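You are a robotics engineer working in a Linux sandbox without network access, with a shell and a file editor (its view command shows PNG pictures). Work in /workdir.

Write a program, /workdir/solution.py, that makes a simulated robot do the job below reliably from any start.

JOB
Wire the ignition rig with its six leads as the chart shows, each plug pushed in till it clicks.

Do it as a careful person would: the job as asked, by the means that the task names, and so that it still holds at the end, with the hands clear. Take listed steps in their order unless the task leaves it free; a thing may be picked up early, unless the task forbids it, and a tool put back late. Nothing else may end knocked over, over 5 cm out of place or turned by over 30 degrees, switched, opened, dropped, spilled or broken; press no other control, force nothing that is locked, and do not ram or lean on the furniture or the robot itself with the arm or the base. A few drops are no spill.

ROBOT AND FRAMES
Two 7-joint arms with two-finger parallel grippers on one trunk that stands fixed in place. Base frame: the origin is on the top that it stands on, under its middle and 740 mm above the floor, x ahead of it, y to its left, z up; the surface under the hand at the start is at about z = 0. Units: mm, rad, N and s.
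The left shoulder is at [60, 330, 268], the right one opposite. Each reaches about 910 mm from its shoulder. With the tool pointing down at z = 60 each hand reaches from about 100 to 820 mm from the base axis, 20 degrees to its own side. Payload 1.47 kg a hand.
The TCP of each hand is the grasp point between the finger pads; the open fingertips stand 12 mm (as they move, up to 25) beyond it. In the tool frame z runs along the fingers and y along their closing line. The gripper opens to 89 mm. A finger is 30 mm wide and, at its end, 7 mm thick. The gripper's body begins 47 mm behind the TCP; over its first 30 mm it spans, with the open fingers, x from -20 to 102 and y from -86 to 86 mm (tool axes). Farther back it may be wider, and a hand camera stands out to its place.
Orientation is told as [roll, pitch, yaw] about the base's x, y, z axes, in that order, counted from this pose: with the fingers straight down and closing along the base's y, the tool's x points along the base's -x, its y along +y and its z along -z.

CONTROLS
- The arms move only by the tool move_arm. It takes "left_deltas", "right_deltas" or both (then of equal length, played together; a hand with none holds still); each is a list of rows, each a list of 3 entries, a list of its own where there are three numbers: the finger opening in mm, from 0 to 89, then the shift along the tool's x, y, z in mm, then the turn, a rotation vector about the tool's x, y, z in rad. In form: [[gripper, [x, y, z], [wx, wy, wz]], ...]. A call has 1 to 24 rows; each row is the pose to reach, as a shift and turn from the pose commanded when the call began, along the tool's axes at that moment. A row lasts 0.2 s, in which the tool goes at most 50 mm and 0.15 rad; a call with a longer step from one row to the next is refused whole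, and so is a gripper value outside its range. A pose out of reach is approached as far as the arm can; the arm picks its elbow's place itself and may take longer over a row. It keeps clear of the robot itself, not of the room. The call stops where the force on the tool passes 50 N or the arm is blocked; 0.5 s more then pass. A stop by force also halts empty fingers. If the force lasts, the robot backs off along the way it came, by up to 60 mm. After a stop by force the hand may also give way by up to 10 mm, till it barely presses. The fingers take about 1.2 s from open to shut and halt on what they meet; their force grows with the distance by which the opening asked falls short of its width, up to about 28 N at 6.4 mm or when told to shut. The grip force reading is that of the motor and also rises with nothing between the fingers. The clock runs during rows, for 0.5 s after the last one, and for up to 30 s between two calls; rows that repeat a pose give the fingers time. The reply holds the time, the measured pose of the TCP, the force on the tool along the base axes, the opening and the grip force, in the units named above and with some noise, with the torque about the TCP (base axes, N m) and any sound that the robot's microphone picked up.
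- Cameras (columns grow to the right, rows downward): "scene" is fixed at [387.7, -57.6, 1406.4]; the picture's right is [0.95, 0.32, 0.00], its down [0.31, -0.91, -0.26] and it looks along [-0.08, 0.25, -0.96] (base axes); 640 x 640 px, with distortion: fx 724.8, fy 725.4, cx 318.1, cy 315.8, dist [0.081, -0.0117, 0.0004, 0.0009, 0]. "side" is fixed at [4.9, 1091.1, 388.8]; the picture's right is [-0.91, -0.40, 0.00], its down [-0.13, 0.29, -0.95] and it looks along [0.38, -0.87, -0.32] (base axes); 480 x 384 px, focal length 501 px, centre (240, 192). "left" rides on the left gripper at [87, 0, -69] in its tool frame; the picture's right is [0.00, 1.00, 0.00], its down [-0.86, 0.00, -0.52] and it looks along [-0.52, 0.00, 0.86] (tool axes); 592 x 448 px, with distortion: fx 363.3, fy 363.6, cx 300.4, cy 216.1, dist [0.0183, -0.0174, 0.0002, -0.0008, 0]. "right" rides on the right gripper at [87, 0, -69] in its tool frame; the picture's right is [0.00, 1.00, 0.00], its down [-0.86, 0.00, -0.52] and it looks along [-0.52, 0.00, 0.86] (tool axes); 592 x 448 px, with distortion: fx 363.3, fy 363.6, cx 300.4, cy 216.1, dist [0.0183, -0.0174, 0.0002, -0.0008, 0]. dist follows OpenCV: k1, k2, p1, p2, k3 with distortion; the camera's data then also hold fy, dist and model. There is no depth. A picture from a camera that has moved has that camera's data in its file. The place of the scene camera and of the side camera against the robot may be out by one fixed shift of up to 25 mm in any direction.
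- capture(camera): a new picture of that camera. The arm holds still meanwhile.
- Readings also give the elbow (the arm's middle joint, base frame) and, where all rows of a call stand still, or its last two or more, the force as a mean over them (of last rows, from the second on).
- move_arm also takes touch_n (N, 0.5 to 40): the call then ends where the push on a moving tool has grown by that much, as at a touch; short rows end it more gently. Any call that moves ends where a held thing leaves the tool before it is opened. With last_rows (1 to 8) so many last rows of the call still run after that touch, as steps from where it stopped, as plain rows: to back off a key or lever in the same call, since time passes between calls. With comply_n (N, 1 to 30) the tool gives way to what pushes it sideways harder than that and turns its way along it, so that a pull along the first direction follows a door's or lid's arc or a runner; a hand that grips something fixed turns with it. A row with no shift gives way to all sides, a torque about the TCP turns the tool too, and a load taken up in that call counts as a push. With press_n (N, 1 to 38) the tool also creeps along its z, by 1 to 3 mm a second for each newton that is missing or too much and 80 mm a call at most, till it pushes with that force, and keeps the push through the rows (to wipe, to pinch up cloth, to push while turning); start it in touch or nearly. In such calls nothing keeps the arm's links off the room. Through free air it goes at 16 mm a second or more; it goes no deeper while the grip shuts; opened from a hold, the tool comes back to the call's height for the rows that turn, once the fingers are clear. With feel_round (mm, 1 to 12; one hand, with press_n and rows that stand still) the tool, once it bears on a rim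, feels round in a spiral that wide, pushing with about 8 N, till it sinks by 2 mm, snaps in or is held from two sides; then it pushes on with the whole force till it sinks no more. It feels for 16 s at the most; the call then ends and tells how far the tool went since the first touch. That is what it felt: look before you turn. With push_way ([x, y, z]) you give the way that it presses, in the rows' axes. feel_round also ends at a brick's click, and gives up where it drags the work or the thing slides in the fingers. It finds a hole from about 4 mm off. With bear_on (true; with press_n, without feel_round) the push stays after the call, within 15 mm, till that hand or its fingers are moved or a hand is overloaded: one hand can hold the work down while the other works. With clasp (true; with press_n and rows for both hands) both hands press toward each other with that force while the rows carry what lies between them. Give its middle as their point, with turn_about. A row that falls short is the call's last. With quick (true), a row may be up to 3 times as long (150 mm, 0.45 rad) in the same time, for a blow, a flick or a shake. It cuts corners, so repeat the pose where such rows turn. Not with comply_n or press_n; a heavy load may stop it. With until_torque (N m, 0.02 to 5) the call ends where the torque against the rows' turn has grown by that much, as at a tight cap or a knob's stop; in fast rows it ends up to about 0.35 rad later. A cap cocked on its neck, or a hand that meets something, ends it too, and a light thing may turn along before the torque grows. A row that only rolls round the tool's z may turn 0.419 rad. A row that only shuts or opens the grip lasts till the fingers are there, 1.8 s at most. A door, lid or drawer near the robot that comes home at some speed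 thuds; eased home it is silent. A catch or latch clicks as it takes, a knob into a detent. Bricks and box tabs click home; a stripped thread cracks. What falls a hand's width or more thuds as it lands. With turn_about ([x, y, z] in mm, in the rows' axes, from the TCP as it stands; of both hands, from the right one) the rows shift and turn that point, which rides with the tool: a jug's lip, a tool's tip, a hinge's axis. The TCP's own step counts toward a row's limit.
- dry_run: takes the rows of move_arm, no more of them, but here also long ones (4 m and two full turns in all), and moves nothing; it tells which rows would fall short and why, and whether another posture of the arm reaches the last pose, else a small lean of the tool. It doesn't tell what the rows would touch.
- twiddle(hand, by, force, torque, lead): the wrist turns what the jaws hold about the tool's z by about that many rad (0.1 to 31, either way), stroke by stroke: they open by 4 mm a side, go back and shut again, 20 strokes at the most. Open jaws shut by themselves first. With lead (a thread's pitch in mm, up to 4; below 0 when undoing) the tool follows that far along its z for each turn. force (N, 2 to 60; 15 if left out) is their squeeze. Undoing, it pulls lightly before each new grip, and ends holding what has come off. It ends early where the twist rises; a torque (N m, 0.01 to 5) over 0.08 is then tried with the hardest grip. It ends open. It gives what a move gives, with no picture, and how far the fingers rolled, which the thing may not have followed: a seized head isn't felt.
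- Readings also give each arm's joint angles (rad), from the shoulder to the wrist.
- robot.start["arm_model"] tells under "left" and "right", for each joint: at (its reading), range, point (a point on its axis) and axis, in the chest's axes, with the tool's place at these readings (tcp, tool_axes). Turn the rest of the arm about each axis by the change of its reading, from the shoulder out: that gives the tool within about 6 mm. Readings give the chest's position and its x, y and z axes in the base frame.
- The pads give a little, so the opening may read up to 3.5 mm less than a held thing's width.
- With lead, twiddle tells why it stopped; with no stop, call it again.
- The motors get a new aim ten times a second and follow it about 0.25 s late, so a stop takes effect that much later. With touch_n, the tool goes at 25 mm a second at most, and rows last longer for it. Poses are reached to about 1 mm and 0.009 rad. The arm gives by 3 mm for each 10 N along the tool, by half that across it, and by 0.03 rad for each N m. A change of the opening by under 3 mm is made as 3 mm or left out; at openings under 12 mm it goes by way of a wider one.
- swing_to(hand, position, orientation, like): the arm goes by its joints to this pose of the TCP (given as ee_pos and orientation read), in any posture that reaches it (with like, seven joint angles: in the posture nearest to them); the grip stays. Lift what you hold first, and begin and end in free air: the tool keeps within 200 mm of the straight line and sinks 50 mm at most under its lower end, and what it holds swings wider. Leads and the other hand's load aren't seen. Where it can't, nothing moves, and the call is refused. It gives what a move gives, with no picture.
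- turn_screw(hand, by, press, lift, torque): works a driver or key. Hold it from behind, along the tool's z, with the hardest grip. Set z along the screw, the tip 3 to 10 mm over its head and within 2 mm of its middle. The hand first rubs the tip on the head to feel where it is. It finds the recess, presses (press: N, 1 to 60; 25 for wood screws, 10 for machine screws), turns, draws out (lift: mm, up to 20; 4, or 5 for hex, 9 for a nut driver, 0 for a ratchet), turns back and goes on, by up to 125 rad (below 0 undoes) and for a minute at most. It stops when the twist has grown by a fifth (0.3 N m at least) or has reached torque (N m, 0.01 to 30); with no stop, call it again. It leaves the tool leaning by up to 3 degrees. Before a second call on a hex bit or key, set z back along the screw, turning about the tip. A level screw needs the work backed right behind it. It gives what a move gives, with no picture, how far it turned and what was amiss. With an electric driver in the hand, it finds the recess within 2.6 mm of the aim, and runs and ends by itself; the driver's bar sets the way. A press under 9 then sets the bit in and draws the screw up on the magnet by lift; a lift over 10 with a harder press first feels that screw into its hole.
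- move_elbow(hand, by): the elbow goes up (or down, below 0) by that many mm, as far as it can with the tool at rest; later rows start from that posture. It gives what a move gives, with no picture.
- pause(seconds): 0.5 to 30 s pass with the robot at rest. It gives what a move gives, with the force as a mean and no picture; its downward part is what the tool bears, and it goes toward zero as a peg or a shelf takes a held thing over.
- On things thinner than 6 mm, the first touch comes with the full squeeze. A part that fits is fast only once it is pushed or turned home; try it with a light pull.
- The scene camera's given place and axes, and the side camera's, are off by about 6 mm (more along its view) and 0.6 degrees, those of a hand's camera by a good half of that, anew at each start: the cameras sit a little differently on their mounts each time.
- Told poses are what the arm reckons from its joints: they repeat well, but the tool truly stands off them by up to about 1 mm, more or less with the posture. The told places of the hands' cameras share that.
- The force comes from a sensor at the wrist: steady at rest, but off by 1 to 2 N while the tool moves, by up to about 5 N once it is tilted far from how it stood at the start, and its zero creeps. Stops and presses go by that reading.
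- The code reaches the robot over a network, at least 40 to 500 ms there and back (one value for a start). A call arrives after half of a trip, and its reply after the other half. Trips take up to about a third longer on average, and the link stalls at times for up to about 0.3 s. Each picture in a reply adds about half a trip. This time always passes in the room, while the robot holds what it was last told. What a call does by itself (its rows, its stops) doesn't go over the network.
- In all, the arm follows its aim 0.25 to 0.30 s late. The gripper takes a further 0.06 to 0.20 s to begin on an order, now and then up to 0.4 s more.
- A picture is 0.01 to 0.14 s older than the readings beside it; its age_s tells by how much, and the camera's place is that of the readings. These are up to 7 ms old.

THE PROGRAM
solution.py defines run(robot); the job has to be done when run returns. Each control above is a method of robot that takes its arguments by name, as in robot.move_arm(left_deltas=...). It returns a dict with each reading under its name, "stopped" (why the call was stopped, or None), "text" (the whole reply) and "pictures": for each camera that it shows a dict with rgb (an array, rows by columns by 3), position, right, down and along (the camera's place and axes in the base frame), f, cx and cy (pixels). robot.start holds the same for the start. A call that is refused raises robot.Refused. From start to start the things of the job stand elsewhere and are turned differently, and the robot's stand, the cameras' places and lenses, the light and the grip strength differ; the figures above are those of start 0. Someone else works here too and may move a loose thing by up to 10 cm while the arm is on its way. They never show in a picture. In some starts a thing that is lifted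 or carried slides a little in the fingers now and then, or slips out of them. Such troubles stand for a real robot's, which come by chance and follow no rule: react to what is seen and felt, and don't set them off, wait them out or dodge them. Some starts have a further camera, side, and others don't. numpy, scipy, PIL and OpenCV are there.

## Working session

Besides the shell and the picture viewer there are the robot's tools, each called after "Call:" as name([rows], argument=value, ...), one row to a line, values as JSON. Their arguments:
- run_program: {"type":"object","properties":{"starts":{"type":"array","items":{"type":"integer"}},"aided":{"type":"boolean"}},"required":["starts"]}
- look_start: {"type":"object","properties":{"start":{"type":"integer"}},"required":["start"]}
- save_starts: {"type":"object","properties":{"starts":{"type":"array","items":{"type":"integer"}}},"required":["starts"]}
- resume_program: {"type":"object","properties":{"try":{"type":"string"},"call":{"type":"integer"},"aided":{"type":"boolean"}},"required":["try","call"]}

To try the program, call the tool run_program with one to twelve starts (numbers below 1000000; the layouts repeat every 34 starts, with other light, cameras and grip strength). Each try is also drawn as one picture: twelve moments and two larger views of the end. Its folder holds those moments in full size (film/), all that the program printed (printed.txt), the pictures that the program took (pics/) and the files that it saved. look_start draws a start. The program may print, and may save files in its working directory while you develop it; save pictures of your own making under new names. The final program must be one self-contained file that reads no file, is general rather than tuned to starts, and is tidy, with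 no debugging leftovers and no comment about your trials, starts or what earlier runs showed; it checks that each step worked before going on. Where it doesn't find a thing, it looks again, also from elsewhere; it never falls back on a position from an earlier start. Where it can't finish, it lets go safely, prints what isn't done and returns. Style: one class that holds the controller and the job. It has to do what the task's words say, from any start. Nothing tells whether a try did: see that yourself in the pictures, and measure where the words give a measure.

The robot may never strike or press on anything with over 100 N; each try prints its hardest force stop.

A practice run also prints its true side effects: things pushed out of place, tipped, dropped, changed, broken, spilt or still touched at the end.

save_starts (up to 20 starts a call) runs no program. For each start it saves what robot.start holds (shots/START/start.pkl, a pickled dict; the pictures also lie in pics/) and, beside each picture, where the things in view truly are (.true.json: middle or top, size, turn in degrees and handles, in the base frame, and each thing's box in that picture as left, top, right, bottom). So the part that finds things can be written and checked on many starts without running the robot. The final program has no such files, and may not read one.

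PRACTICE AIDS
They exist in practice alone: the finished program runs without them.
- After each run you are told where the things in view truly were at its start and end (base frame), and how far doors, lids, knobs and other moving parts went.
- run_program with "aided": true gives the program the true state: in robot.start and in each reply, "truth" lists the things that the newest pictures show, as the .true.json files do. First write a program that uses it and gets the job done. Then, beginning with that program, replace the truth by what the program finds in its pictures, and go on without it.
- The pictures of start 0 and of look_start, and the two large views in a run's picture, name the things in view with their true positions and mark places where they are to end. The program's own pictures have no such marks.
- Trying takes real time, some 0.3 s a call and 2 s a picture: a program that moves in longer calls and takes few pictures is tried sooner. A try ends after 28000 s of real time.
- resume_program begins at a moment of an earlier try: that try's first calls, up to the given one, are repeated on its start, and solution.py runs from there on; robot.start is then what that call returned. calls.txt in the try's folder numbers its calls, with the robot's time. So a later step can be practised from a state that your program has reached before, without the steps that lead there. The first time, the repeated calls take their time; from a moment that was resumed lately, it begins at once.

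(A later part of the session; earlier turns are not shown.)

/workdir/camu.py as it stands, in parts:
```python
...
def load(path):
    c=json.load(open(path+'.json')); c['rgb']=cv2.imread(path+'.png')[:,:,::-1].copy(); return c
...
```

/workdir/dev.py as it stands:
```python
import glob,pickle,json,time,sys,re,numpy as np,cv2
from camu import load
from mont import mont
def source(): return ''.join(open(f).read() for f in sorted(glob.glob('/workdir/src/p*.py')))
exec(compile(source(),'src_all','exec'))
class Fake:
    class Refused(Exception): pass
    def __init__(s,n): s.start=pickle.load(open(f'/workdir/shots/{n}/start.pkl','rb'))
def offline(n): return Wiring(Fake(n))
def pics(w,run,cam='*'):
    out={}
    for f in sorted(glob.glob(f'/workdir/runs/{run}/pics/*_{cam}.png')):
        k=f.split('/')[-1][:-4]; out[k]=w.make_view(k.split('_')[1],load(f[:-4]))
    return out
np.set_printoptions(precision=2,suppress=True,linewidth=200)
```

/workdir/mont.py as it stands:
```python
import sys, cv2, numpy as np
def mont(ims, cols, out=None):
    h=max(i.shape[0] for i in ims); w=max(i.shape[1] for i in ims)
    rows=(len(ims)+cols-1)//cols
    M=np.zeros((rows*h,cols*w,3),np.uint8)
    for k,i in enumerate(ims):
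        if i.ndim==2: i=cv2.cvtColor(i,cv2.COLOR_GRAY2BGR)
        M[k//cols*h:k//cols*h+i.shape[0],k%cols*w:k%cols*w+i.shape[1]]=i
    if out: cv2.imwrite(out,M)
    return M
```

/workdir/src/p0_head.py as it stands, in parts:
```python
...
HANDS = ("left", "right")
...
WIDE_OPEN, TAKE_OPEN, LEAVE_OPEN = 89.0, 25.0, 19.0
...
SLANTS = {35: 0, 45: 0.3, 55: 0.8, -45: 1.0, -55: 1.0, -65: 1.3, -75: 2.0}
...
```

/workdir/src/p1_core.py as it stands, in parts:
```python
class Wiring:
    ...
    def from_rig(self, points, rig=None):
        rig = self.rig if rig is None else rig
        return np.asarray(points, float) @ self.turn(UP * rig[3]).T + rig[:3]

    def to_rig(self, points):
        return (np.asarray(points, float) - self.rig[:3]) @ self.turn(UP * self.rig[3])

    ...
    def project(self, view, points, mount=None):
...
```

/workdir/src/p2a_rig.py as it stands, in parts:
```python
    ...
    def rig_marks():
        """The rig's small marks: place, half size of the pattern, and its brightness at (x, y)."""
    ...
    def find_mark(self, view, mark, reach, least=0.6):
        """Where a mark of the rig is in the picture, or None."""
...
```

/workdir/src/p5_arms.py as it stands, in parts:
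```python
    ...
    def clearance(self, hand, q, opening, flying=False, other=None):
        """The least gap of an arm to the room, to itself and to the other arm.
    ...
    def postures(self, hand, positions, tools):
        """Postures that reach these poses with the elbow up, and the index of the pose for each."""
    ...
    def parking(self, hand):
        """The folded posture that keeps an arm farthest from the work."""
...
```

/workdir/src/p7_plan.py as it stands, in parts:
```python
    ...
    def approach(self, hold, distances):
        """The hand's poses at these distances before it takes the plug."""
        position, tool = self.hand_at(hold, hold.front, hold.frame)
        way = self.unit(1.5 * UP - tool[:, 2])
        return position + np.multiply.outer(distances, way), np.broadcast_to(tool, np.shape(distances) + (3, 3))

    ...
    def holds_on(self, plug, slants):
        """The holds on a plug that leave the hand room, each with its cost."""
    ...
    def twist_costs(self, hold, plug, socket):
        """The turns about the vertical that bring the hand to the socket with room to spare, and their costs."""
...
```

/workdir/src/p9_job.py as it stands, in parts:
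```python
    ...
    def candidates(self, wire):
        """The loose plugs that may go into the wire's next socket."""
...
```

View /workdir/runs/008_start5/film.png

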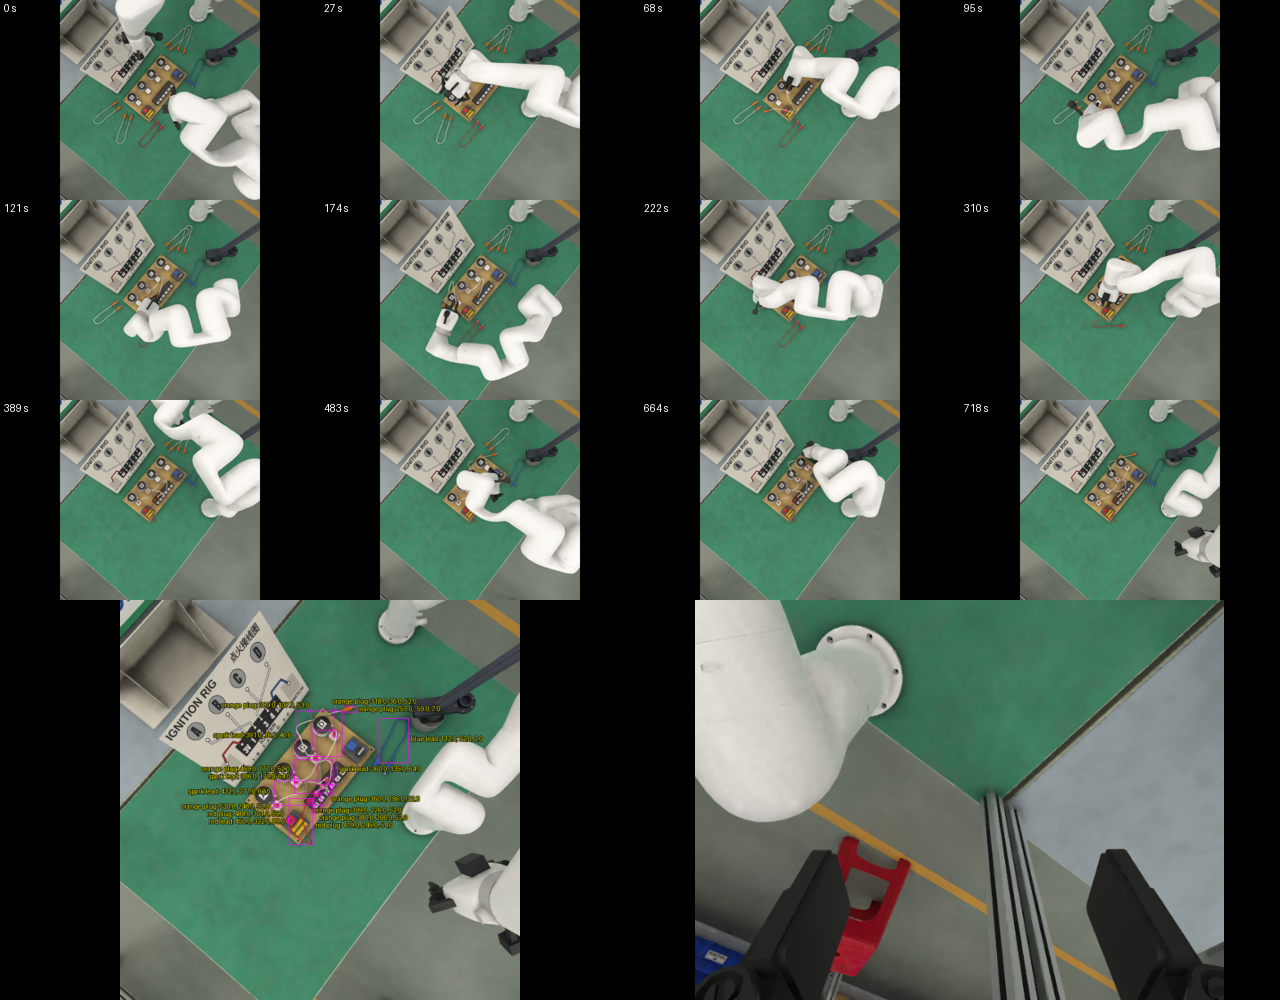

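```bash
cd /workdir; for s in 31 0; do echo == $s; grep -E "RESULT| rig |socket|probe|seen 45|in hand" runs/008_start$s/printed.txt | sed -E 's/array//g; s/support//; s/ +/ /g' | awk '/probe/{printf "%s ", $3 $4 ":" $6; p=1; next} {if(p)print ""; p=0; print}' | cut -c1-200 | head -90; done
```

```text
== 31
 9.3 rig [328.45 249.58 -0.13 0.01] 63 {'left': ([ 0.69, 2.16, 2.82, -0. , 0. , -0.01]), 'right': ([0., 0., 0., 0., 0., 0.])}
 41.4 seen 45 [-2.34 -0. -2.21] [0. 0.11] 0.90 2 pic 11
 48.6 in hand [-0.11 0.88 -0.05] [0.83 0.69] 0.75 13.1 pic 13 ('truth', ([2.08, 0.4 , 0.57]), 90, 90)
 57.0 in hand [ 0.26 -0.48 -0.36] [-1.44 0.84] 0.72 13.1 pic 14 ('truth', ([ 1.85, -0.15, -0.44]), 2, 0)
 58.4 in hand [-0.1 -0.42 0.16] [-1.62 0.82] 0.73 13.1 pic 15 ('truth', ([1.05, 0.43, 0.29]), 2, 0)
 61.1 in hand [ 0.03 -0.13 0.19] [-1.66 0.6 ] 0.68 13.1 pic 16 ('truth', ([1.15, 0.42, 0.55]), 2, 0)
 61.1 socket [3.08 0.28 1.11] 4 marks, off [0.1 0.2 0.5 0.5]
(0,0):6.6 
 74.3 in hand [-5.39 -3.65 0.02] [-16.69 0.57] 0.35 13.1 pic 17 ('truth', ([-3.3 , -0.5 , 0.87]), 2, 1)
 81.5 RESULT B True
 107.8 seen 45 [-1.07 0.4 -1.9 ] [-3.29 -0.01] 0.90 2 pic 22
 114.7 in hand [ 0.03 1.56 -1.2 ] [ 2.98 -1.65] 0.70 13.1 pic 24 ('truth', ([ 1.25, -0.28, -0.72]), 70, 68)
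 123.2 in hand [ 0.36 1.49 -1.29] [ 2.7 -1.83] 0.66 13.1 pic 25 ('truth', ([ 1.52, -0.32, -0.8 ]), 2, 0)
 124.7 in hand [-0.24 1.04 -1.18] [ 2.15 -1.81] 0.65 13.1 pic 26 ('truth', ([ 0.88, -0.63, -0.75]), 2, 0)
 127.3 in hand [-0.23 0.73 -1.43] [ 1.46 -1.84] 0.62 13.1 pic 27 ('truth', ([ 1.08, -0.15, -0.58]), 2, 0)
 127.3 socket [0.98 1.33 0.7 ] 23 marks, off [0.7 0.8 0.6 0.6 0.8 0.7 0.9 0.8 0.7 0.7 0.2 0.2 0.1 0.1 0.5 0.3 1.1 0.9 0.6 0.7 0.3 0.5 0.5]
(0,0):8.1 
 136.4 in hand [-0.53 3.9 -1.25] [ 9.65 -1.67] 0.56 13.1 pic 28 ('truth', ([ 1.34, -0.05, -0.49]), 1, 0)
 143.4 RESULT 1 True
 167.9 seen 45 [-1.52 0. -2.92] [-0. -0.17] 0.91 2 pic 33
 175.2 in hand [-0.52 1.6 -0.84] [ 2.47 -1.37] 0.72 13.1 pic 35 ('truth', ([1.72, 0.5 , 0.63]), 90, 90)
 183.4 in hand [-0.25 -0.06 -0.78] [-0.72 -1.22] 0.76 12.9 pic 36 ('truth', ([ 0.65, -0.2 , -0.33]), 1, 0)
 184.9 in hand [-0.44 0.05 -1. ] [-1.17 -1.35] 0.80 12.9 pic 37 ('truth', ([ 0.99, 0.26, -0.16]), 1, 0)
 187.6 in hand [-0.16 -0.86 -0.72] [-1.34 -1.37] 0.66 12.9 pic 38 ('truth', ([ 1.19, 0.55, -0.07]), 1, 0)
 187.6 socket [3.43 1.83 0.27] 2 marks, off [0.6 0.5]
(0,0):8.0 
 203.5 in hand [-4.87 -1.94 -0.08] [-3.5 0.39] 0.58 13.1 pic 39 ('truth', ([-3.29, -0.23, 0.8 ]), 1, 1)
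 221.7 RESULT A False
 240.4 seen 45 [-2.31 0.32 0.85] [-3.9 0.04] 0.91 2 pic 44
 247.3 in hand [-1.24 1.67 -0.3 ] [2.47 0.82] 0.58 14.0 pic 46 ('truth', ([0.9 , 0.36, 0.46]), 69, 68)
 252.3 in hand [-0.58 1.26 -0.1 ] [2.18 0.96] 0.71 14.0 pic 47 ('truth', ([1.07, 0.64, 0.54]), 3, 0)
 253.8 in hand [-0.88 1.02 0.08] [2.37 0.97] 0.71 14.0 pic 48 ('truth', ([0.33, 0.44, 0.13]), 3, 0)
 256.4 in hand [-0.53 0.99 -0.01] [2.36 1.11] 0.65 14.0 pic 49 ('truth', ([1.23, 0.85, 0.16]), 2, 0)
 256.4 socket [3.5 1.86 0.45] 3 marks, off [0.7 0.8 0. ]
(0,0):7.9 
 272.0 in hand [-5.85 -1.16 0.39] [-3.13 1.02] 0.74 14.0 pic 50 ('truth', ([-4.29, 0.15, 0.56]), 1, 1)
 286.5 RESULT A False
 306.2 seen 45 [-0.48 0.01 0.5 ] [-0.07 -0.09] 0.63 2 pic 55
 313.5 in hand [ 0.27 1.16 -0.69] [2.35 0.33] 0.62 13.1 pic 57 ('truth', ([2.67, 0.59, 0.14]), 67, 66)
 318.6 in hand [ 0.52 0.83 -0.06] [-0.06 0.51] 0.72 13.1 pic 58 ('truth', ([2.27, 1.05, 0.59]), 2, 0)
 320.1 in hand [ 0.32 0.5 -0.11] [-0.62 0.43] 0.76 13.1 pic 59 ('truth', ([ 2.21, 0.58, -0.06]), 2, 0)
 322.8 in hand [0.39 0.06 0.02] [-1.1 0.44] 0.59 13.1 pic 60 ('truth', ([2.07, 0.9 , 0.35]), 2, 0)
 322.8 socket [3.52 1.67 0.21] 3 marks, off [0.4 0.8 0.3]
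(0,0):4.9 
 333.7 in hand [-0.2 0.29 0.08] [-0.52 0.73] 0.61 13.1 pic 61 ('truth', ([1.32, 0.51, 1.01]), 2, 1)
 340.7 RESULT A True
 362.4 seen 45 [-2.72 -0. 0.97] [0. 0.06] 0.93 2 pic 66
 369.7 in hand [ 0.11 1.41 -0.38] [-0.32 0.45] 0.69 13.1 pic 68 ('truth', ([0.48, 0.49, 1.07]), 90, 90)
 380.3 in hand [ 0.28 0.52 -0.4 ] [-1.49 -0.17] 0.71 13.1 pic 69 ('truth', ([ 0.95, -0.02, -0.02]), 1, 0)
 381.8 in hand [0.32 1.55 0.08] [0.7 0.01] 0.66 13.1 pic 70 ('truth', ([1.35, 0.16, 0.41]), 1, 0)
 384.4 in hand [-0.12 0.85 0.05] [-0.65 0.14] 0.60 13.1 pic 71 ('truth', ([ 0.85, 0.13, -0.14]), 1, 0)
 384.4 socket [2.77 1.43 0.28] 10 marks, off [0.8 0.7 0.3 0.4 0.3 0.2 0.7 0.5 1.1 0.6]
(0,0):8.3 
 393.4 in hand [-0.41 -0.46 0.22] [-0.96 0.88] 0.58 13.1 pic 72 ('truth', ([ 1.22, 0.35, -0.18]), 2, 0)
 400.9 RESULT 2 True
 422.6 seen 45 [-1.27 -0. -0.28] [ 0. -0.5] 0.88 2 pic 77
 429.8 in hand [ 0.24 1.56 -1.04] [ 0.25 -1.4 ] 0.77 13.1 pic 79 ('truth', ([ 2.64, 1.55, -0.11]), 90, 90)
 440.8 in hand [-0.51 2.22 -1.02] [ 2.19 -0.44] 0.62 13.1 pic 80 ('truth', ([ 0.96, 0.74, -0.28]), 0, 0)
 443.4 in hand [ 0.03 2.92 -0.44] [ 2.69 -0.46] 0.55 13.1 pic 81 ('truth', ([ 1.64, 1.49, -0.04]), 0, 0)
 446.2 in hand [-0. 2.33 -1.01] [ 3.36 -0.59] 0.54 13.1 pic 82 ('truth', ([ 1.44, 0.67, -0.11]), 0, 0)
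 446.2 socket [2.31 1.34 0.65] 4 marks, off [0.4 0.7 0.6 0.6]
(0,0):2.8 (2.2,0):-0.4 (-2.2,0):0.1 (0,2):0.6 (0,-2):2.2 (4.4,0):-0.2 (-4.4,0):-0.0 (2.2,2):-0.1 (-2.2,-2):2.2 (2.2,-2):0.1 (-2.2,2):0.5 
 493.0 in hand [-0.5 2.37 -1.02] [ 2.84 -1.2 ] 0.53 13.1 pic 83 ('truth', ([ 1.08, 1.03, -0.34]), 2, 0)
 515.1 RESULT battery False
 534.2 seen 45 [-1.27 -0. 1.32] [ 0. -0.16] 0.88 2 pic 88
 563.4 seen 45 [-1.05 -0. 1.05] [ 0. -0.16] 0.88 2 pic 94
 590.7 seen 45 [0.48 0.13 0.41] [7.93 0.11] 0.89 2 pic 100
 597.9 in hand [-0.51 1.51 -0.24] [-3.13 0.26] 0.73 13.1 pic 102 ('truth', ([ 1.04, 0.57, -0.06]), 87, 90)
 608.9 in hand [-0.11 0.86 -0.49] [-2.59 0.53] 0.67 13.1 pic 103 ('truth', ([ 1.64, 0.55, -0.43]), 3, 0)
 611.6 in hand [ 0.12 1.07 -0.37] [-2.26 0.69] 0.68 13.1 pic 104 ('truth', ([ 2.14, 1.18, -0.46]), 3, 0)
 614.3 in hand [-0.29 0.34 -0.4 ] [-4.45 0.58] 0.58 13.1 pic 105 ('truth', ([1.44, 0.91, 0.19]), 3, 0)
 614.3 socket [2.19 0.99 0.51] 3 marks, off [1.1 0.2 1.1]
(0,0):2.8 (2.2,0):3.0 (-2.2,0):-0.2 (0,2):0.2 (0,-2):-0.2 (4.4,0):2.4 (-4.4,0):0.0 (2.2,2):0.6 (-2.2,-2):0.2 (2.2,-2):0.2 (-2.2,2):0.3 
 661.8 in hand [-0.87 1.79 -0.27] [-1.53 0.84] 0.53 13.1 pic 106 ('truth', ([1.2 , 0.09, 0.32]), 8, 0)
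 684.2 RESULT battery False
 702.8 seen 45 [ 0.23 -0. 0.24] [ 0. -0.44] 0.87 2 pic 111
 710.1 in hand [-0.22 2.68 -0.28] [6.22 0.6 ] 0.58 14.0 pic 113 ('truth', ([1.91, 0.45, 0.47]), 90, 90)
 721.1 in hand [ 0. 1.75 -0.04] [2.64 1.07] 0.72 14.0 pic 114 ('truth', ([ 1.48, 0.5 , -0.16]), 2, 0)
 723.7 in hand [ 0.1 1.64 -0.05] [3.7 0.99] 0.72 14.0 pic 115 ('truth', ([1.54, 0.58, 0.29]), 2, 0)
 726.4 in hand [-0.57 5.79 0.04] [11.99 1.1 ] 0.65 14.0 pic 116 ('truth', ([1.34, 0.52, 0.1 ]), 2, 0)
 726.4 socket [2.32 1.06 0.07] 3 marks, off [1.2 0.1 0.8]
(0,0):2.4 (2.2,0):2.5 (-2.2,0):-0.3 (0,2):-0.1 (0,-2):-0.3 (4.4,0):-0.4 (-4.4,0):-0.5 (2.2,2):0.5 (-2.2,-2):-0.4 (2.2,-2):-0.4 (-2.2,2):2.2 
 773.3 in hand [-0.96 6.05 -0.26] [11.85 -0.38] 0.51 14.0 pic 117 ('truth', ([0.7 , 0.67, 0.15]), 4, 1)
 795.0 RESULT battery False
 812.3 seen 45 [ 0.17 -0. 0.45] [ 0. -0.24] 0.89 2 pic 122
 819.2 in hand [-0.15 1.13 -0.58] [ 1.45 -0.16] 0.68 12.9 pic 124 ('truth', ([2.29, 0.44, 0.1 ]), 90, 90)
 830.2 in hand [-0.25 0.71 -0.07] [-0.83 0.64] 0.71 13.1 pic 125 ('truth', ([ 1.74, -0.44, 0.44]), 1, 0)
 832.9 in hand [ 0.26 0.58 -0.44] [-1.22 0.51] 0.67 13.1 pic 126 ('truth', ([ 1.94, -0.41, 0.22]), 1, 0)
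 835.6 in hand [-0.12 1.38 -0.41] [1.23 0.46] 0.64 13.1 pic 127 ('truth', ([ 1.94, -0.47, 0.35]), 1, 0)
 835.6 socket [2.48 2.33 0.94] 4 marks, off [0.5 0.2 1.6 0.9]
== 0
 8.9 rig [330.57 249.8 -0.61 0.01] 67 {'left': ([-0.12, -2.29, 1.45, -0. , 0. , 0. ]), 'right': ([0., 0., 0., 0., 0., 0.])}
 40.1 seen 45 [-1.15 -0. 1.59] [0. 0.28] 0.91 2 pic 11
 46.8 in hand [0.75 0.98 0.51] [ 0.67 -0.41] 0.71 12.8 pic 13 ('truth', ([ 1.72, 0.05, -0.24]), 90, 90)
 54.9 in hand [ 0.55 -0.58 0.52] [-1.43 -0.6 ] 0.68 12.8 pic 14 ('truth', ([ 1.41, -0.23, -1.1 ]), 1, 0)
 56.2 in hand [ 0.95 -0.46 0.4 ] [-1.67 -0.5 ] 0.70 12.8 pic 15 ('truth', ([ 2.01, 0.01, -0.95]), 1, 0)
 58.7 in hand [0.89 0.27 0.53] [ 0.66 -0.48] 0.63 12.8 pic 16 ('truth', ([ 2.01, -0.5 , -0.1 ]), 1, 0)
 58.7 socket [-1.02 0.58 1.04] 6 marks, off [0.5 0.7 0.4 0.4 0.7 0.2]
(0,0):5.8 
 67.4 in hand [ 0.46 -0.4 0.88] [-0.62 0.54] 0.66 13.2 pic 17 ('truth', ([ 1.59, -0.33, -0.16]), 1, 1)
 75.1 RESULT B True
 117.9 seen 45 [-0.15 -0. -0.31] [-0. -0.17] 0.91 2 pic 22
 124.4 in hand [-1.32 2.04 0.3 ] [ 1.32 -0.74] 0.75 12.8 pic 24 ('truth', ([-0.62, 0.8 , -0.27]), 90, 90)
 132.5 in hand [-0.61 0.58 0.43] [-1.22 -0.36] 0.74 13.2 pic 25 ('truth', ([-0.54, 1.01, 0.06]), 0, 0)
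 133.9 in hand [-0.86 0.42 0.61] [-1.28 -0.32] 0.71 13.2 pic 26 ('truth', ([-0.18, 0.12, 0.41]), 0, 0)
 136.5 in hand [-0.53 1.03 0.74] [-0.83 -0.32] 0.63 13.2 pic 27 ('truth', ([ 0.12, 0.99, -0.19]), 0, 0)
 136.5 socket [ 0.18 -0.38 0.56] 6 marks, off [0.4 0.7 0.6 0.7 0.7 1.4]
(0,0):2.1 (2.2,0):1.0 (-2.2,0):9.1 
 154.6 in hand [-0.88 1.59 0.69] [1.67 0.03] 0.71 13.2 pic 28 ('truth', ([-0.02, 0.52, 0.11]), 2, 0)
 162.0 RESULT A True
 182.7 seen 45 [-0.61 -0. 1.98] [ 0. -0.05] 0.90 2 pic 33
 189.6 in hand [-0.27 0.87 0.74] [1.16 0.13] 0.70 12.8 pic 35 ('truth', ([ 1.04, 0.54, -0.4 ]), 90, 90)
 197.6 in hand [-0.47 -0.56 0.46] [-2.49 -0.19] 0.74 12.8 pic 36 ('truth', ([-0.05, 0.12, -0.71]), 1, 0)
 199.0 in hand [-0.5 -0.13 0.66] [-1.36 -0.05] 0.71 12.8 pic 37 ('truth', ([-0.07, -0.36, -0.11]), 1, 0)
 201.5 in hand [-0.64 0.24 0.51] [-0.88 -0.05] 0.69 12.8 pic 38 ('truth', ([-0.06, 0.47, 0.46]), 1, 0)
 201.5 socket [-0.78 0.44 0.93] 28 marks, off [0.5 0.6 0.6 0.5 0.4 0.6 0.4 0.7 1. 0.3 0.2 0.3 0.1 0.4 0.2 0.5 0.3 0.3 0.4 0.5 0.2 0.5 0.5 0.3 0.7 0.5 0.7 0.7]
(0,0):6.2 
 210.5 in hand [-0.46 0.02 0.88] [-0.75 0.58] 0.62 13.2 pic 39 ('truth', ([0.24, 0.18, 0.15]), 1, 0)
 217.3 RESULT 2 True
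 244.8 seen 45 [-1.26 -0. 1.1 ] [ 0. -0.17] 0.89 2 pic 44
 251.7 in hand [0.16 1.1 0.88] [-0.57 -1.38] 0.78 13.2 pic 46 ('truth', ([1.34, 0.53, 0.23]), 90, 90)
 259.7 in hand [0.61 0.32 0.33] [-1.26 -1.27] 0.75 13.2 pic 47 ('truth', ([ 2.02, 0.29, -0.82]), 1, 0)
 261.3 in hand [0.22 0.19 0.46] [-0.92 -1.31] 0.74 13.2 pic 48 ('truth', ([1.01, 0.01, 0.46]), 2, 0)
 263.8 in hand [0.58 0.02 0.56] [-0.3 -1.26] 0.62 13.2 pic 49 ('truth', ([1.11, 0.78, 0.21]), 1, 0)
 263.8 socket [ 0.81 -0.04 0.72] 4 marks, off [0.4 0.3 0.4 1.1]
(0,0):2.6 (2.2,0):2.7 (-2.2,0):-0.3 (0,2):-0.4 (0,-2):-0.4 (4.4,0):-0.4 (-4.4,0):-0.4 (2.2,2):0.2 (-2.2,-2):-0.4 (2.2,-2):0.7 (-2.2,2):-0.1 
 307.2 in hand [ 0.26 -1.35 1.27] [-3.07 0.01] 0.62 12.8 pic 50 ('truth', ([ 1.03, -0.34, 0.36]), 3, 0)
 324.5 RESULT battery False
 345.1 seen 45 [ 0.32 -0. -1.78] [0. 0.2] 0.90 2 pic 55
 351.9 in hand [ 1.52 0.16 -0.68] [ 2.61 -0.18] 0.76 13.2 pic 57 ('truth', ([-0.05, 0.62, 0.11]), 90, 90)
 359.9 in hand [ 2.24 0.08 -1.19] [ 4.58 -0.21] 0.72 12.8 pic 58 ('truth', ([-0.74, 0.49, -0.06]), 0, 0)
 361.5 in hand [ 2.22 0.01 -1.31] [ 4.37 -0.26] 0.72 12.8 pic 59 ('truth', ([-1.74, 0.56, 0.07]), 0, 0)
 364.0 in hand [ 2.12 -0.52 -0.64] [2.94 0.11] 0.59 12.8 pic 60 ('truth', ([-0.86, -0.02, 0.04]), 0, 0)
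 364.0 socket [-0.42 1.67 -0.32] 3 marks, off [0.1 0.4 0.2]
(0,0):3.0 
 371.7 in hand [ 2.62 -1.7 -0.31] [1.96 0.81] 0.62 12.8 pic 61 ('truth', ([-1.24, 0.14, 0.49]), 1, 0)
 379.5 RESULT battery True
 411.4 seen 45 [-2.14 0. 1.83] [-0. -0.37] 0.92 2 pic 69
 418.1 in hand [0.1 1.09 0.75] [ 2.15 -0.8 ] 0.73 12.8 pic 71 ('truth', ([-0.11, 0.4 , 0.34]), 90, 90)
 426.1 in hand [0.47 0.46 0.89] [-0.86 -0.55] 0.70 12.8 pic 72 ('truth', ([ 1.06, -0.51, -0.3 ]), 0, 0)
 427.4 in hand [-0.45 0.52 0.94] [-0.2 -0.64] 0.69 12.8 pic 73 ('truth', ([ 0.43, -0.88, -0.06]), 0, 0)
 429.9 in hand [-0.22 0.14 0.56] [-0.15 -0.45] 0.70 12.8 pic 74 ('truth', ([ 0.43, -0.92, 0.31]), 0, 0)
 429.9 socket [-0.4 -0.03 0.19] 6 marks, off [0.2 0.3 0.2 0.2 0.3 0.3]
(0,0):5.9 
 439.8 in hand [-0.84 1.42 0.58] [ 0.5 -1.32] 0.66 13.2 pic 75 ('truth', ([-0.45, 0.17, -0.26]), 2, 0)
 446.6 RESULT C True
 466.2 seen 45 [-0.79 -0.03 0.99] [-5.24 0.11] 0.90 2 pic 80
 472.9 in hand [0.26 0.52 0.62] [ 1.16 -0.67] 0.68 12.8 pic 82 ('truth', ([0.65, 0.24, 0.27]), 89, 87)
 481.1 in hand [-0.21 -0.1 0.71] [ 0.18 -1.05] 0.51 13.2 pic 83 ('truth', ([ 0.18, -0.48, -0.68]), 2, 0)
 482.5 in hand [-0.17 -0.09 0.38] [ 0.01 -1.17] 0.60 13.2 pic 84 ('truth', ([ 0.73, -0.01, -1.38]), 2, 0)
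 485.0 in hand [-0.24 -1.11 0.37] [-1.49 -0.94] 0.54 13.2 pic 85 ('truth', ([ 0.63, -0.21, -1.44]), 2, 0)
 485.0 socket [-0.9 2.12 0.63] 6 marks, off [0.4 0.3 0.4 0. 0.4 0.1]
(0,0):7.7 
 494.1 in hand [-0.07 0.86 0.78] [ 0.65 -0.04] 0.49 13.2 pic 86 ('truth', ([ 0.16, -0.33, 0.13]), 2, 0)
 501.1 RESULT 4 True
 522.9 seen 45 [-1.67 0. 1.38] [-0. 0.17] 0.93 2 pic 91
 529.8 in hand [0.42 0.92 0.48] [-1.09 -1.59] 0.80 13.2 pic 93 ('truth', ([ 0.89, 0.41, -0.16]), 90, 90)
 537.8 in hand [ 0.15 -0.39 0.38] [-2.28 -1.46] 0.78 13.2 pic 94 ('truth', ([ 0.69, -0.41, 0.3 ]), 1, 0)
 539.1 in hand [ 0.58 -0.97 0.22] [-2.57 -1.43] 0.77 13.2 pic 95 ('truth', ([ 0.79, -0.81, -0.14]), 1, 0)
 541.7 in hand [ 0.12 -1.07 0.27] [-2.19 -1.43] 0.69 13.2 pic 96 ('truth', ([ 0.79, -0.46, -0.31]), 1, 0)
 541.7 socket [-0.76 0.26 0.62] 3 marks, off [0.5 0.3 0.4]
(0,0):8.5 
 551.2 in hand [0.48 0.97 0.38] [-4.45 -1.51] 0.64 13.2 pic 97 ('truth', ([ 0.22, -0.23, 0. ]), 2, 0)
 558.2 RESULT D True
 590.9 seen 45 [-0.85 0. 1.45] [0. 0.25] 0.90 2 pic 102
 597.7 in hand [-0.07 -0.21 1.11] [-0.12 -0.54] 0.70 12.8 pic 104 ('truth', ([ 36.45, 0.1 , 121.19]), 90, 90)
 608.3 in hand [0.3 0.24 0.27] [-0.86 -1.15] 0.71 13.2 pic 105 ('truth', ([ 86.76, 12.91, -65.04]), 1, 0)
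 610.4 in hand [0. 0.04 0.34] [-0.88 -1.1 ] 0.76 13.2 pic 106 ('truth', ([ 56.36, 13.16, -65.03]), 1, 0)
 612.9 in hand [ 0.17 -0.53 0.58] [-1.2 -1.16] 0.65 13.2 pic 107 ('truth', ([ 17.37, 12.71, -64.43]), 1, 0)
 612.9 socket [0. 0. 0.] 0 marks, off []
(0,0):0.1 (2.2,0):-0.9 (-2.2,0):0.8 (0,2):2.6 (0,-2):-0.5 (4.4,0):-0.6 (-4.4,0):-0.2 (2.2,2):-0.4 (-2.2,-2):-0.5 (2.2,-2):-0.4 (-2.2,2):1.9 
 656.9 in hand [-0.63 -0.09 0.92] [-0.14 0.07] 0.64 13.2 pic 108 ('truth', ([ 14.37, 14.48, -66.01]), 0, 0)
 677.3 RESULT switch False
 694.6 seen 45 [0.02 0. 0.65] [-0. -0.08] 0.88 2 pic 113
 701.4 in hand [0.06 0.91 0.69] [-1.36 -1.61] 0.81 13.2 pic 115 ('truth', ([12.79, 0.19, 73.96]), 90, 90)
 709.6 in hand [ 0.32 -0.18 0.36] [-2.35 -1.35] 0.78 13.2 pic 116 ('truth', ([86.54, 29.17, 60.03]), 0, 0)
 711.8 in hand [0.07 0.25 0.48] [-1.54 -1.27] 0.76 13.2 pic 117 ('truth', ([55.56, 28.32, 60.4 ]), 0, 0)
 714.3 in hand [ 0.07 -0.48 0.16] [-0.68 -1.42] 0.56 13.2 pic 118 ('truth', ([17.35, 28.51, 60.02]), 0, 0)
 714.3 socket [-1.25 0.51 0.37] 2 marks, off [0.5 0.4]
(0,0):2.3 (2.2,0):2.0 (-2.2,0):0.6 (0,2):0.0 (0,-2):2.1 (4.4,0):0.2 (-4.4,0):0.2 (2.2,2):0.6 (-2.2,-2):0.5 (2.2,-2):3.3 
 759.4 in hand [-0.44 0.68 1.19] [-2.71 0.04] 0.52 13.2 pic 119 ('truth', ([ 2.61, 26.78, 61.77]), 1, 1)
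```

```bash
cd /workdir; grep -E "push|RESULT|width" runs/008_start31/printed.txt | cut -c1-120 | head -70; cat runs/008_start31/pics/001_left.json 2>/dev/null | head -c 900; ls runs/008_start31/pics | head; cat camu.py
```

```text
  48.6    width 13.1 27.9
  66.7    push 1.0 front [-5.16 -0.18  0.11] [-8.8  -1.44  3.55]
  67.6    push -0.5 front [-4.71 -0.21  0.02] [-12.4   -0.74   3.57]
  68.6    push -2.0 front [-4.35 -0.17 -0.15] [-15.5   -1.08   4.56]
  69.5    push -3.5 front [-3.85 -0.06 -0.3 ] [-18.1   -1.11   5.16]
  70.5    push -5.0 front [-2.27  0.3  -0.09] [-18.9   -1.3    5.05]
  71.4    push -6.5 front [-0.77  0.6  -0.08] [-19.3   -0.92   5.47]
  72.4    push -8.0 front [-0.02  0.41  0.42] [-21.2   -1.33   5.85]
  73.4    push -9.5 front [4.79 0.37 0.47] [-13.6   -2.17   4.32]
  81.5 RESULT B True
 114.7    width 13.1 27.6
 133.4    push 1.0 front [-4.85 -0.11 -0.22] [-11.4   -1.02  -2.3 ]
 134.4    push -0.5 front [-4.17 -0.02 -0.18] [-14.4   -1.24  -2.65]
 135.4    push -2.0 front [-0.51  0.17 -0.18] [-8.2  -0.68 -1.88]
 143.4 RESULT 1 True
 175.2    width 13.1 28.4
 193.7    push 1.0 front [-5.32  0.59 -0.63] [-10.4   -0.21   1.61]
 194.7    push -0.5 front [-4.67  0.37 -0.58] [-13.4   -0.21   1.3 ]
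 195.7    push -2.0 front [-2.51  0.43 -0.89] [-13.2   -0.49   1.84]
 196.7    push -3.5 front [-1.9   0.44 -0.95] [-16.    -0.06   3.13]
 197.8    push -5.0 front [-1.54  0.56 -1.21] [-17.8   -0.42   2.6 ]
 198.8    push -6.5 front [-0.37  1.   -1.01] [-20.6   -0.75   3.96]
 199.7    push -8.0 front [ 0.39  1.03 -0.98] [-21.8   -0.66   3.99]
 200.6    push -9.5 front [ 1.55  1.22 -0.72] [-24.2   -1.19   4.03]
 201.6    push -11.0 front [ 2.3   1.18 -1.19] [-26.5   -1.72   5.33]
 202.6    push -12.5 front [ 2.4   1.27 -1.16] [-28.9   -1.96   6.09]
 221.7 RESULT A False
 247.3    width 14.0 28.1
 262.5    push 1.0 front [-4.94 -0.06  0.07] [-11.7   -0.51   3.73]
 263.4    push -0.5 front [-4.48  0.03 -0.01] [-13.8   -1.21   4.24]
 264.4    push -2.0 front [-3.84  0.31 -0.2 ] [-16.5   -1.46   5.31]
 265.4    push -3.5 front [-3.44  0.34 -0.3 ] [-19.9   -0.49   6.17]
 266.3    push -5.0 front [-0.98  0.57  0.31] [-16.4    0.37   6.14]
 267.2    push -6.5 front [-0.12  0.66  0.35] [-18.1   -0.14   5.76]
 268.2    push -8.0 front [1.58 0.72 0.24] [-18.4   -0.33   6.01]
 269.1    push -9.5 front [3.18 0.91 0.38] [-21.     0.11   8.79]
 270.1    push -11.0 front [3.38 1.   0.45] [-23.8   -0.27   9.93]
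 271.0    push -12.5 front [3.64 0.94 0.38] [-26.8   -0.46  10.81]
 286.5 RESULT A False
 313.5    width 13.1 27.6
 328.1    push 1.0 front [-6.03 -0.15  0.18] [-10.5   -0.56   2.67]
 329.0    push -0.5 front [-5.41  0.03  0.22] [-14.    -1.29   3.47]
 329.9    push -2.0 front [-4.75  0.13 -0.25] [-16.2   -1.05   3.98]
 330.9    push -3.5 front [-3.41  0.47  0.17] [-16.2    0.39   4.41]
 331.8    push -5.0 front [-2.95  0.53  0.05] [-19.1   -0.29   4.8 ]
 332.8    push -6.5 front [-2.05  0.73 -0.2 ] [-20.5  -0.4   5.4]
 340.7 RESULT A True
 369.7    width 13.1 27.6
 390.6    push 1.0 front [-4.76  0.36  0.18] [-11.7   -0.27   2.46]
 391.5    push -0.5 front [-4.14  0.15  0.03] [-15.8    0.19   2.85]
 392.5    push -2.0 front [-1.42 -0.08  0.2 ] [-8.4   0.7   2.68]
 400.9 RESULT 2 True
 429.8    width 13.1 28.1
 515.1 RESULT battery False
 597.9    width 13.1 28.2
 684.2 RESULT battery False
 710.1    width 14.0 27.8
 795.0 RESULT battery False
 819.2    width 12.9 27.4
 849.4    push 1.0 front [-5.08 -1.76  0.34] [-8.7  -0.06  0.76]
 850.4    push -0.5 front [-3.84 -1.86  0.17] [-12.5   -0.72   0.67]
 851.3    push -2.0 front [-3.49 -1.83  0.13] [-14.7   -1.23   0.42]
 852.2    push -3.5 front [-0.   -1.76  0.26] [-8.4   0.42  1.23]
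 861.2 RESULT battery True
 906.7    width 13.1 28.1
 925.4    push 1.0 front [-4.81 -0.02  0.75] [-11.4   -1.13  -3.22]
 926.3    push -0.5 front [-4.33  0.04  0.81] [-12.5   -1.42  -2.73]
 927.2    push -2.0 front [-3.33  0.14  0.78] [-13.3   -0.62  -2.84]
 928.2    push -3.5 front [0.13 0.41 0.79] [-8.4  -0.08 -1.53]
 936.2 RESULT C True
000_left.json
000_left.png
000_right.json
000_right.png
000_scene.json
000_scene.png
000_side.json
000_side.png
004_left.json
004_left.png
import json, cv2, numpy as np
def load(path):
    c=json.load(open(path+'.json')); c['rgb']=cv2.imread(path+'.png')[:,:,::-1].copy(); return c
def K(c): return np.array([[c['f'],0,c['cx']],[0,c.get('fy',c['f']),c['cy']],[0,0,1.]])
def D(c): return np.array(c.get('dist',[0,0,0,0,0]),float)
def Rc(c):
    R=np.array([c['right'],c['down'],c['along']],float); u,_,v=np.linalg.svd(R); return u@v
def proj(c,P):
    P=(np.asarray(P,float).reshape(-1,3)-c['position'])@Rc(c).T
    return cv2.projectPoints(P,np.zeros(3),np.zeros(3),K(c),D(c))[0].reshape(-1,2)
def ray(c,uv):
    n=cv2.undistortPoints(np.asarray(uv,float).reshape(-1,1,2),K(c),D(c)).reshape(-1,2)
    d=np.c_[n,np.ones(len(n))]@Rc(c); return d/np.linalg.norm(d,axis=1)[:,None]
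def onplane(c,uv,z):
    d=ray(c,uv); o=np.array(c['position']); return o+d*((z-o[2])/d[:,2])[:,None]
def tri(obs):
    A=np.zeros((3,3)); b=np.zeros(3)
    for c,uv in obs:
        d=ray(c,uv)[0]; M=np.eye(3)-np.outer(d,d); A+=M; b+=M@np.array(c['position'])
    X=np.linalg.solve(A,b); return X,[np.round(proj(c,X)[0]-uv,1) for c,uv in obs]
```

```bash
cd /workdir; cat > t_ba.py <<'E'
from dev import *
import sys
TRUE={0:(330,250,0,0),31:(330,250,0,0),5:(410,155,0,-np.pi/4),16:(410,-155,0,np.pi/4)}
run,n=sys.argv[1],int(sys.argv[2])
w=offline(n); V=pics(w,f'{run}_start{n}'); V={k:v for k,v in V.items() if v.name in HANDS and not k.startswith('000')}
w.rig=np.array(TRUE[n],float)
rig,mount=pickle.load(open(sorted(glob.glob(f'runs/{run}_start{n}/stock*'))[0],'rb'))[:2]
w.rig,w.mount=rig,mount
marks=w.rig_marks()
def sight(reach):
    S={}
    for k,v in V.items():
        f=[(nm,m[0],w.find_mark(v,m,reach,0.7)) for nm,m in marks.items()]
        f=[x for x in f if x[2] is not None]
        if len(f)>=3: S[k]=(v,[x[0] for x in f],np.array([x[1] for x in f],float),np.array([x[2] for x in f]))
    return S
def fit(S):
    def res(x): return np.concatenate([(w.project(v,w.from_rig(P,x[:4]),x[4:])-U).ravel() for v,_,P,U in S.values()]+[x[4:]/[6,6,6,.012,.012,.012]])
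    nm=list(S.values())[0][0].name
    r=least_squares(res,np.r_[w.rig,w.mount[nm]],loss='cauchy',f_scale=1,x_scale='jac'); return r.x,nm
for reach in (6,3):
    S=sight(reach); x,nm=fit(S); w.rig=x[:4]; w.mount[nm]=x[4:]
print('first',rig[:3]-TRUE[n][:3],1e3*(rig[3]-TRUE[n][3]),mount[nm][:3],1e3*mount[nm][3:])
print('all  ',x[:3]-TRUE[n][:3],1e3*(x[3]-TRUE[n][3]),x[4:7],1e3*x[7:])
for k,(v,names,P,U) in list(S.items())[:45]:
    e=U-w.project(v,w.from_rig(P)); print(k,len(P),'mean',np.median(e,0),'spread',np.median(abs(e-np.median(e,0)),0),'dist %.0f'%np.linalg.norm(w.from_rig(P).mean(0)-v.told_eye), json.load(open(f'runs/{run}_start{n}/pics/{k}.json')).get('age_s'))
pickle.dump(S,open(f'v/S{n}.pkl','wb')) if False else None
E
python t_ba.py 008 31
```

```text
first [-1.55 -0.42 -0.13] 11.287841054140122 [0.46 0.19 3.58] [-5.42  8.    1.58]
all   [ 0.22  0.43 -0.74] 0.7707648787018366 [0.46 0.19 3.58] [-5.42  8.    1.58]
004_left 24 mean [-0.91 -0.07] spread [0.08 0.11] dist 315 0.032
006_left 19 mean [-0.03  0.38] spread [0.1 0.1] dist 330 0.046
008_left 19 mean [-0.09  0.13] spread [0.05 0.07] dist 323 0.027
011_left 6 mean [ 0.3  -0.32] spread [0.15 0.14] dist 419 0.052
013_left 7 mean [ 0.57 -0.21] spread [0.09 0.15] dist 446 0.027
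015_left 4 mean [ 0.71 -0.54] spread [0.11 0.05] dist 377 0.048
018_left 4 mean [-0.77 -0.24] spread [0.07 0.11] dist 329 0.033
020_left 7 mean [0.01 0.13] spread [0.15 0.05] dist 412 0.044
022_left 4 mean [-0.08 -0.12] spread [0.08 0.06] dist 380 0.034
028_left 5 mean [-0.79 -0.23] spread [0.07 0.06] dist 263 0.044
030_left 3 mean [-1.2 -0.1] spread [0.03 0.01] dist 211 0.026
042_left 10 mean [ 0.49 -0.36] spread [0.15 0.02] dist 201 0.048
044_left 10 mean [-0.2  -0.08] spread [0.19 0.02] dist 195 0.045
047_left 7 mean [ 0.4  -0.03] spread [0.14 0.14] dist 162 0.052
061_left 4 mean [-0.22  0.47] spread [0.11 0.06] dist 179 0.053
068_left 11 mean [-0.36  0.15] spread [0.05 0.07] dist 369 0.029
070_left 10 mean [0.12 0.1 ] spread [0.06 0.02] dist 341 0.05
072_left 12 mean [-0.27 -0.34] spread [0.03 0.04] dist 360 0.041
092_left 15 mean [-0.07 -0.07] spread [0.28 0.08] dist 220 0.029
094_left 15 mean [0.24 0.33] spread [0.23 0.09] dist 215 0.053
097_left 10 mean [-0.91  0.22] spread [0.48 0.13] dist 181 0.036
111_left 14 mean [-0.34 -0.03] spread [0.07 0.13] dist 339 0.054
113_left 19 mean [-0.1   0.11] spread [0.06 0.03] dist 387 0.052
116_left 17 mean [-0.09 -0.19] spread [0.05 0.06] dist 356 0.032
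121_left 6 mean [-0.9  -0.06] spread [0.05 0.08] dist 282 0.028
123_left 3 mean [-1.17 -0.18] spread [0.06 0.01] dist 204 0.036
134_left 3 mean [0.53 0.02] spread [0.07 0.02] dist 174 0.045
136_left 3 mean [0.08 0.29] spread [0.17 0.08] dist 167 0.029
138_left 3 mean [ 0.05 -0.14] spread [0.03 0.09] dist 148 0.042
163_left 5 mean [-0.72  0.1 ] spread [0.06 0.15] dist 369 0.026
165_left 5 mean [-0.27  0.3 ] spread [0.06 0.11] dist 330 0.027
167_left 5 mean [-0.21  0.25] spread [0.09 0.21] dist 356 0.051
185_left 3 mean [0.47 0.37] spread [0.04 0.03] dist 167 0.033
187_left 3 mean [0.   0.54] spread [0.05 0.08] dist 146 0.036
210_left 6 mean [-0.3   0.13] spread [0.1  0.03] dist 361 0.049
213_left 4 mean [-0.34  0.09] spread [0.18 0.11] dist 325 0.036
215_left 8 mean [-0.13 -0.31] spread [0.2  0.02] dist 397 0.054
232_left 3 mean [0.63 0.14] spread [0.2  0.09] dist 167 0.051
234_left 3 mean [ 0.17 -0.29] spread [0.23 0.02] dist 147 0.054
251_left 14 mean [-0.41 -0.05] spread [0.12 0.06] dist 394 0.033
253_left 8 mean [-0.1   0.16] spread [0.09 0.05] dist 347 0.053
255_left 12 mean [-0.07 -0.33] spread [0.11 0.09] dist 410 0.044
272_left 6 mean [0.59 0.04] spread [0.11 0.09] dist 206 0.051
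274_left 7 mean [0.75 0.19] spread [0.1  0.06] dist 171 0.032
277_left 9 mean [1.06 0.16] spread [0.59 0.14] dist 133 0.031
```

```bash
cd /workdir; cat >> dev.py <<'E'
def restore(run,n,k):
    w=offline(n); d=pickle.load(open(f'/workdir/runs/{run}_start{n}/stock_{k:03d}.pkl','rb'))
    w.rig,w.mount,w.chart,w.loose,w.seated,w.cords,J=d[:7]
    w.parked={h:w.parking(h) for h in HANDS}
    w.state=dict(w.state)
    for h in HANDS: w.state[h+'_joint angles']=J[h]
    w.active=max(HANDS,key=lambda h:abs(J[h]-w.parked[h])[:6].max())
    return w
def desc(w,p): return '%s %s az %.0f pitch %.0f'%(p.colour,w.to_rig(p.front).round(),(np.degrees(np.arctan2(p.axis[1],p.axis[0])-w.rig[3])+180)%360-180,np.degrees(np.arcsin(-p.axis[2])))
E
cat > t_np.py <<'E'
from dev import *
run=sys.argv[1]
for n in map(int,sys.argv[2:]):
    stocks=sorted(glob.glob(f'runs/{run}_start{n}/stock*'))
    L=open(f'runs/{run}_start{n}/printed.txt').read().split('\n')
    cnt=0; 
    for i,l in enumerate(L):
        if re.match(r' *[\d.]+    (plug|seated|cord) ',l) and not re.match(r' *[\d.]+    (plug|seated|cord) ',L[i-1]): cnt+=1
        if 'NO PLAN' in l:
            wire=eval(l.split('NO PLAN')[1]); k=int(stocks[cnt-1][-7:-4]); w=restore(run,n,k)
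            so=[s for s in wire[1:] if s not in w.seated][0]
            print(n,k,wire,so)
            for p in w.candidates(wire):
                H=w.holds_on(p,SLANTS); print('  ',desc(w,p),'holds',len(H))
                for h in H[:5]:
                    h.height=110; tw,c=w.twist_costs(h,p,so); out=[]
                    for hand in HANDS:
                        st=w.postures(hand,*w.approach(h,np.array([100])))[0]; cl=w.clearance(hand,st,TAKE_OPEN,other=w.parked[HANDS[hand=='left']]) if len(st) else []
                        out.append((len(st),int(max(cl,default=-99))))
                    print('      slant %.0f roll %.0f cost %.1f twists %d'%(np.degrees(h.slant),np.degrees(h.roll),h.cost,len(tw)),out)
E
python t_np.py 008 31 5 16 0
```

```text
31 131 ('red', 'battery', '3V') 3V
   red [-98. 231.   6.] az 93 pitch 23 holds 0
31 145 ('orange', 'C', '4') 4
   orange [ 208. -217.    7.] az -20 pitch 0 holds 2
      slant 55 roll 0 cost 1.3 twists 18 [(7, 35), (6, 35)]
      slant -75 roll 0 cost 2.5 twists 12 [(4, 28), (4, 28)]
31 145 ('orange', 'D', '3') D
   orange [ -32. -252.    7.] az 63 pitch 0 holds 0
   orange [   6. -271.    7.] az 63 pitch 0 holds 0
5 146 ('blue', 'switch', 'SW') switch
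   blue [-148. -156.    7.] az 102 pitch 0 holds 1
      slant 35 roll 0 cost 1.0 twists 22 [(3, -3), (5, -3)]
   blue [-187. -164.   10.] az 98 pitch -6 holds 4
      slant 35 roll 0 cost 0.5 twists 23 [(3, -40), (7, -27)]
      slant 45 roll 0 cost 0.8 twists 11 [(6, -24), (5, -24)]
      slant 55 roll 0 cost 1.3 twists 10 [(7, -1), (5, -1)]
      slant -55 roll 0 cost 1.9 twists 10 [(7, -24), (6, -24)]
16 20 ('orange', 'B', '1') 1
   orange [ 73. 233.   6.] az 45 pitch 16 holds 0
16 31 ('orange', 'A', '2') 2
   orange [ 90. 255.   7.] az 103 pitch 10 holds 0
16 42 ('red', 'battery', '3V') 3V
   red [-32. 167.  33.] az -3 pitch 50 holds 0
16 111 ('blue', 'switch', 'SW') SW
   blue [ -82. -258.    7.] az -54 pitch 0 holds 0
0 20 ('orange', 'B', '1') 1
   orange [ 53. 306.   7.] az 103 pitch 0 holds 2
      slant 55 roll 0 cost 1.3 twists 19 [(4, 69), (0, -99)]
      slant -75 roll 0 cost 2.5 twists 13 [(4, 69), (0, -99)]
0 64 ('red', 'battery', '3V') 3V
   red [-129.   98.    7.] az -151 pitch 32 holds 3
      slant 55 roll 0 cost 1.1 twists 9 [(2, -8), (0, -99)]
      slant -65 roll 0 cost 1.3 twists 9 [(0, -99), (4, -15)]
      slant -55 roll 0 cost 1.3 twists 9 [(5, 23), (0, -99)]
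0 100 ('orange', 'D', '3') 3
   orange [  32. -280.    7.] az -32 pitch 0 holds 3
      slant 45 roll 0 cost 1.2 twists 6 [(9, 69), (4, 69)]
      slant 55 roll 0 cost 1.3 twists 6 [(8, 69), (3, 69)]
      slant -75 roll 0 cost 2.5 twists 6 [(5, 69), (4, 69)]
0 142 ('blue', 'switch', 'SW') SW
   blue [-110. -241.    7.] az 44 pitch 0 holds 6
      slant 35 roll 0 cost 2.8 twists 35 [(3, -8), (1, 23)]
      slant 45 roll 0 cost 3.4 twists 22 [(3, 0), (5, 31)]
      slant -75 roll 0 cost 4.1 twists 4 [(5, 65), (5, 65)]
      slant 55 roll 0 cost 4.1 twists 14 [(3, 28), (5, 39)]
      slant -65 roll 0 cost 4.3 twists 14 [(5, 54), (5, 54)]
```

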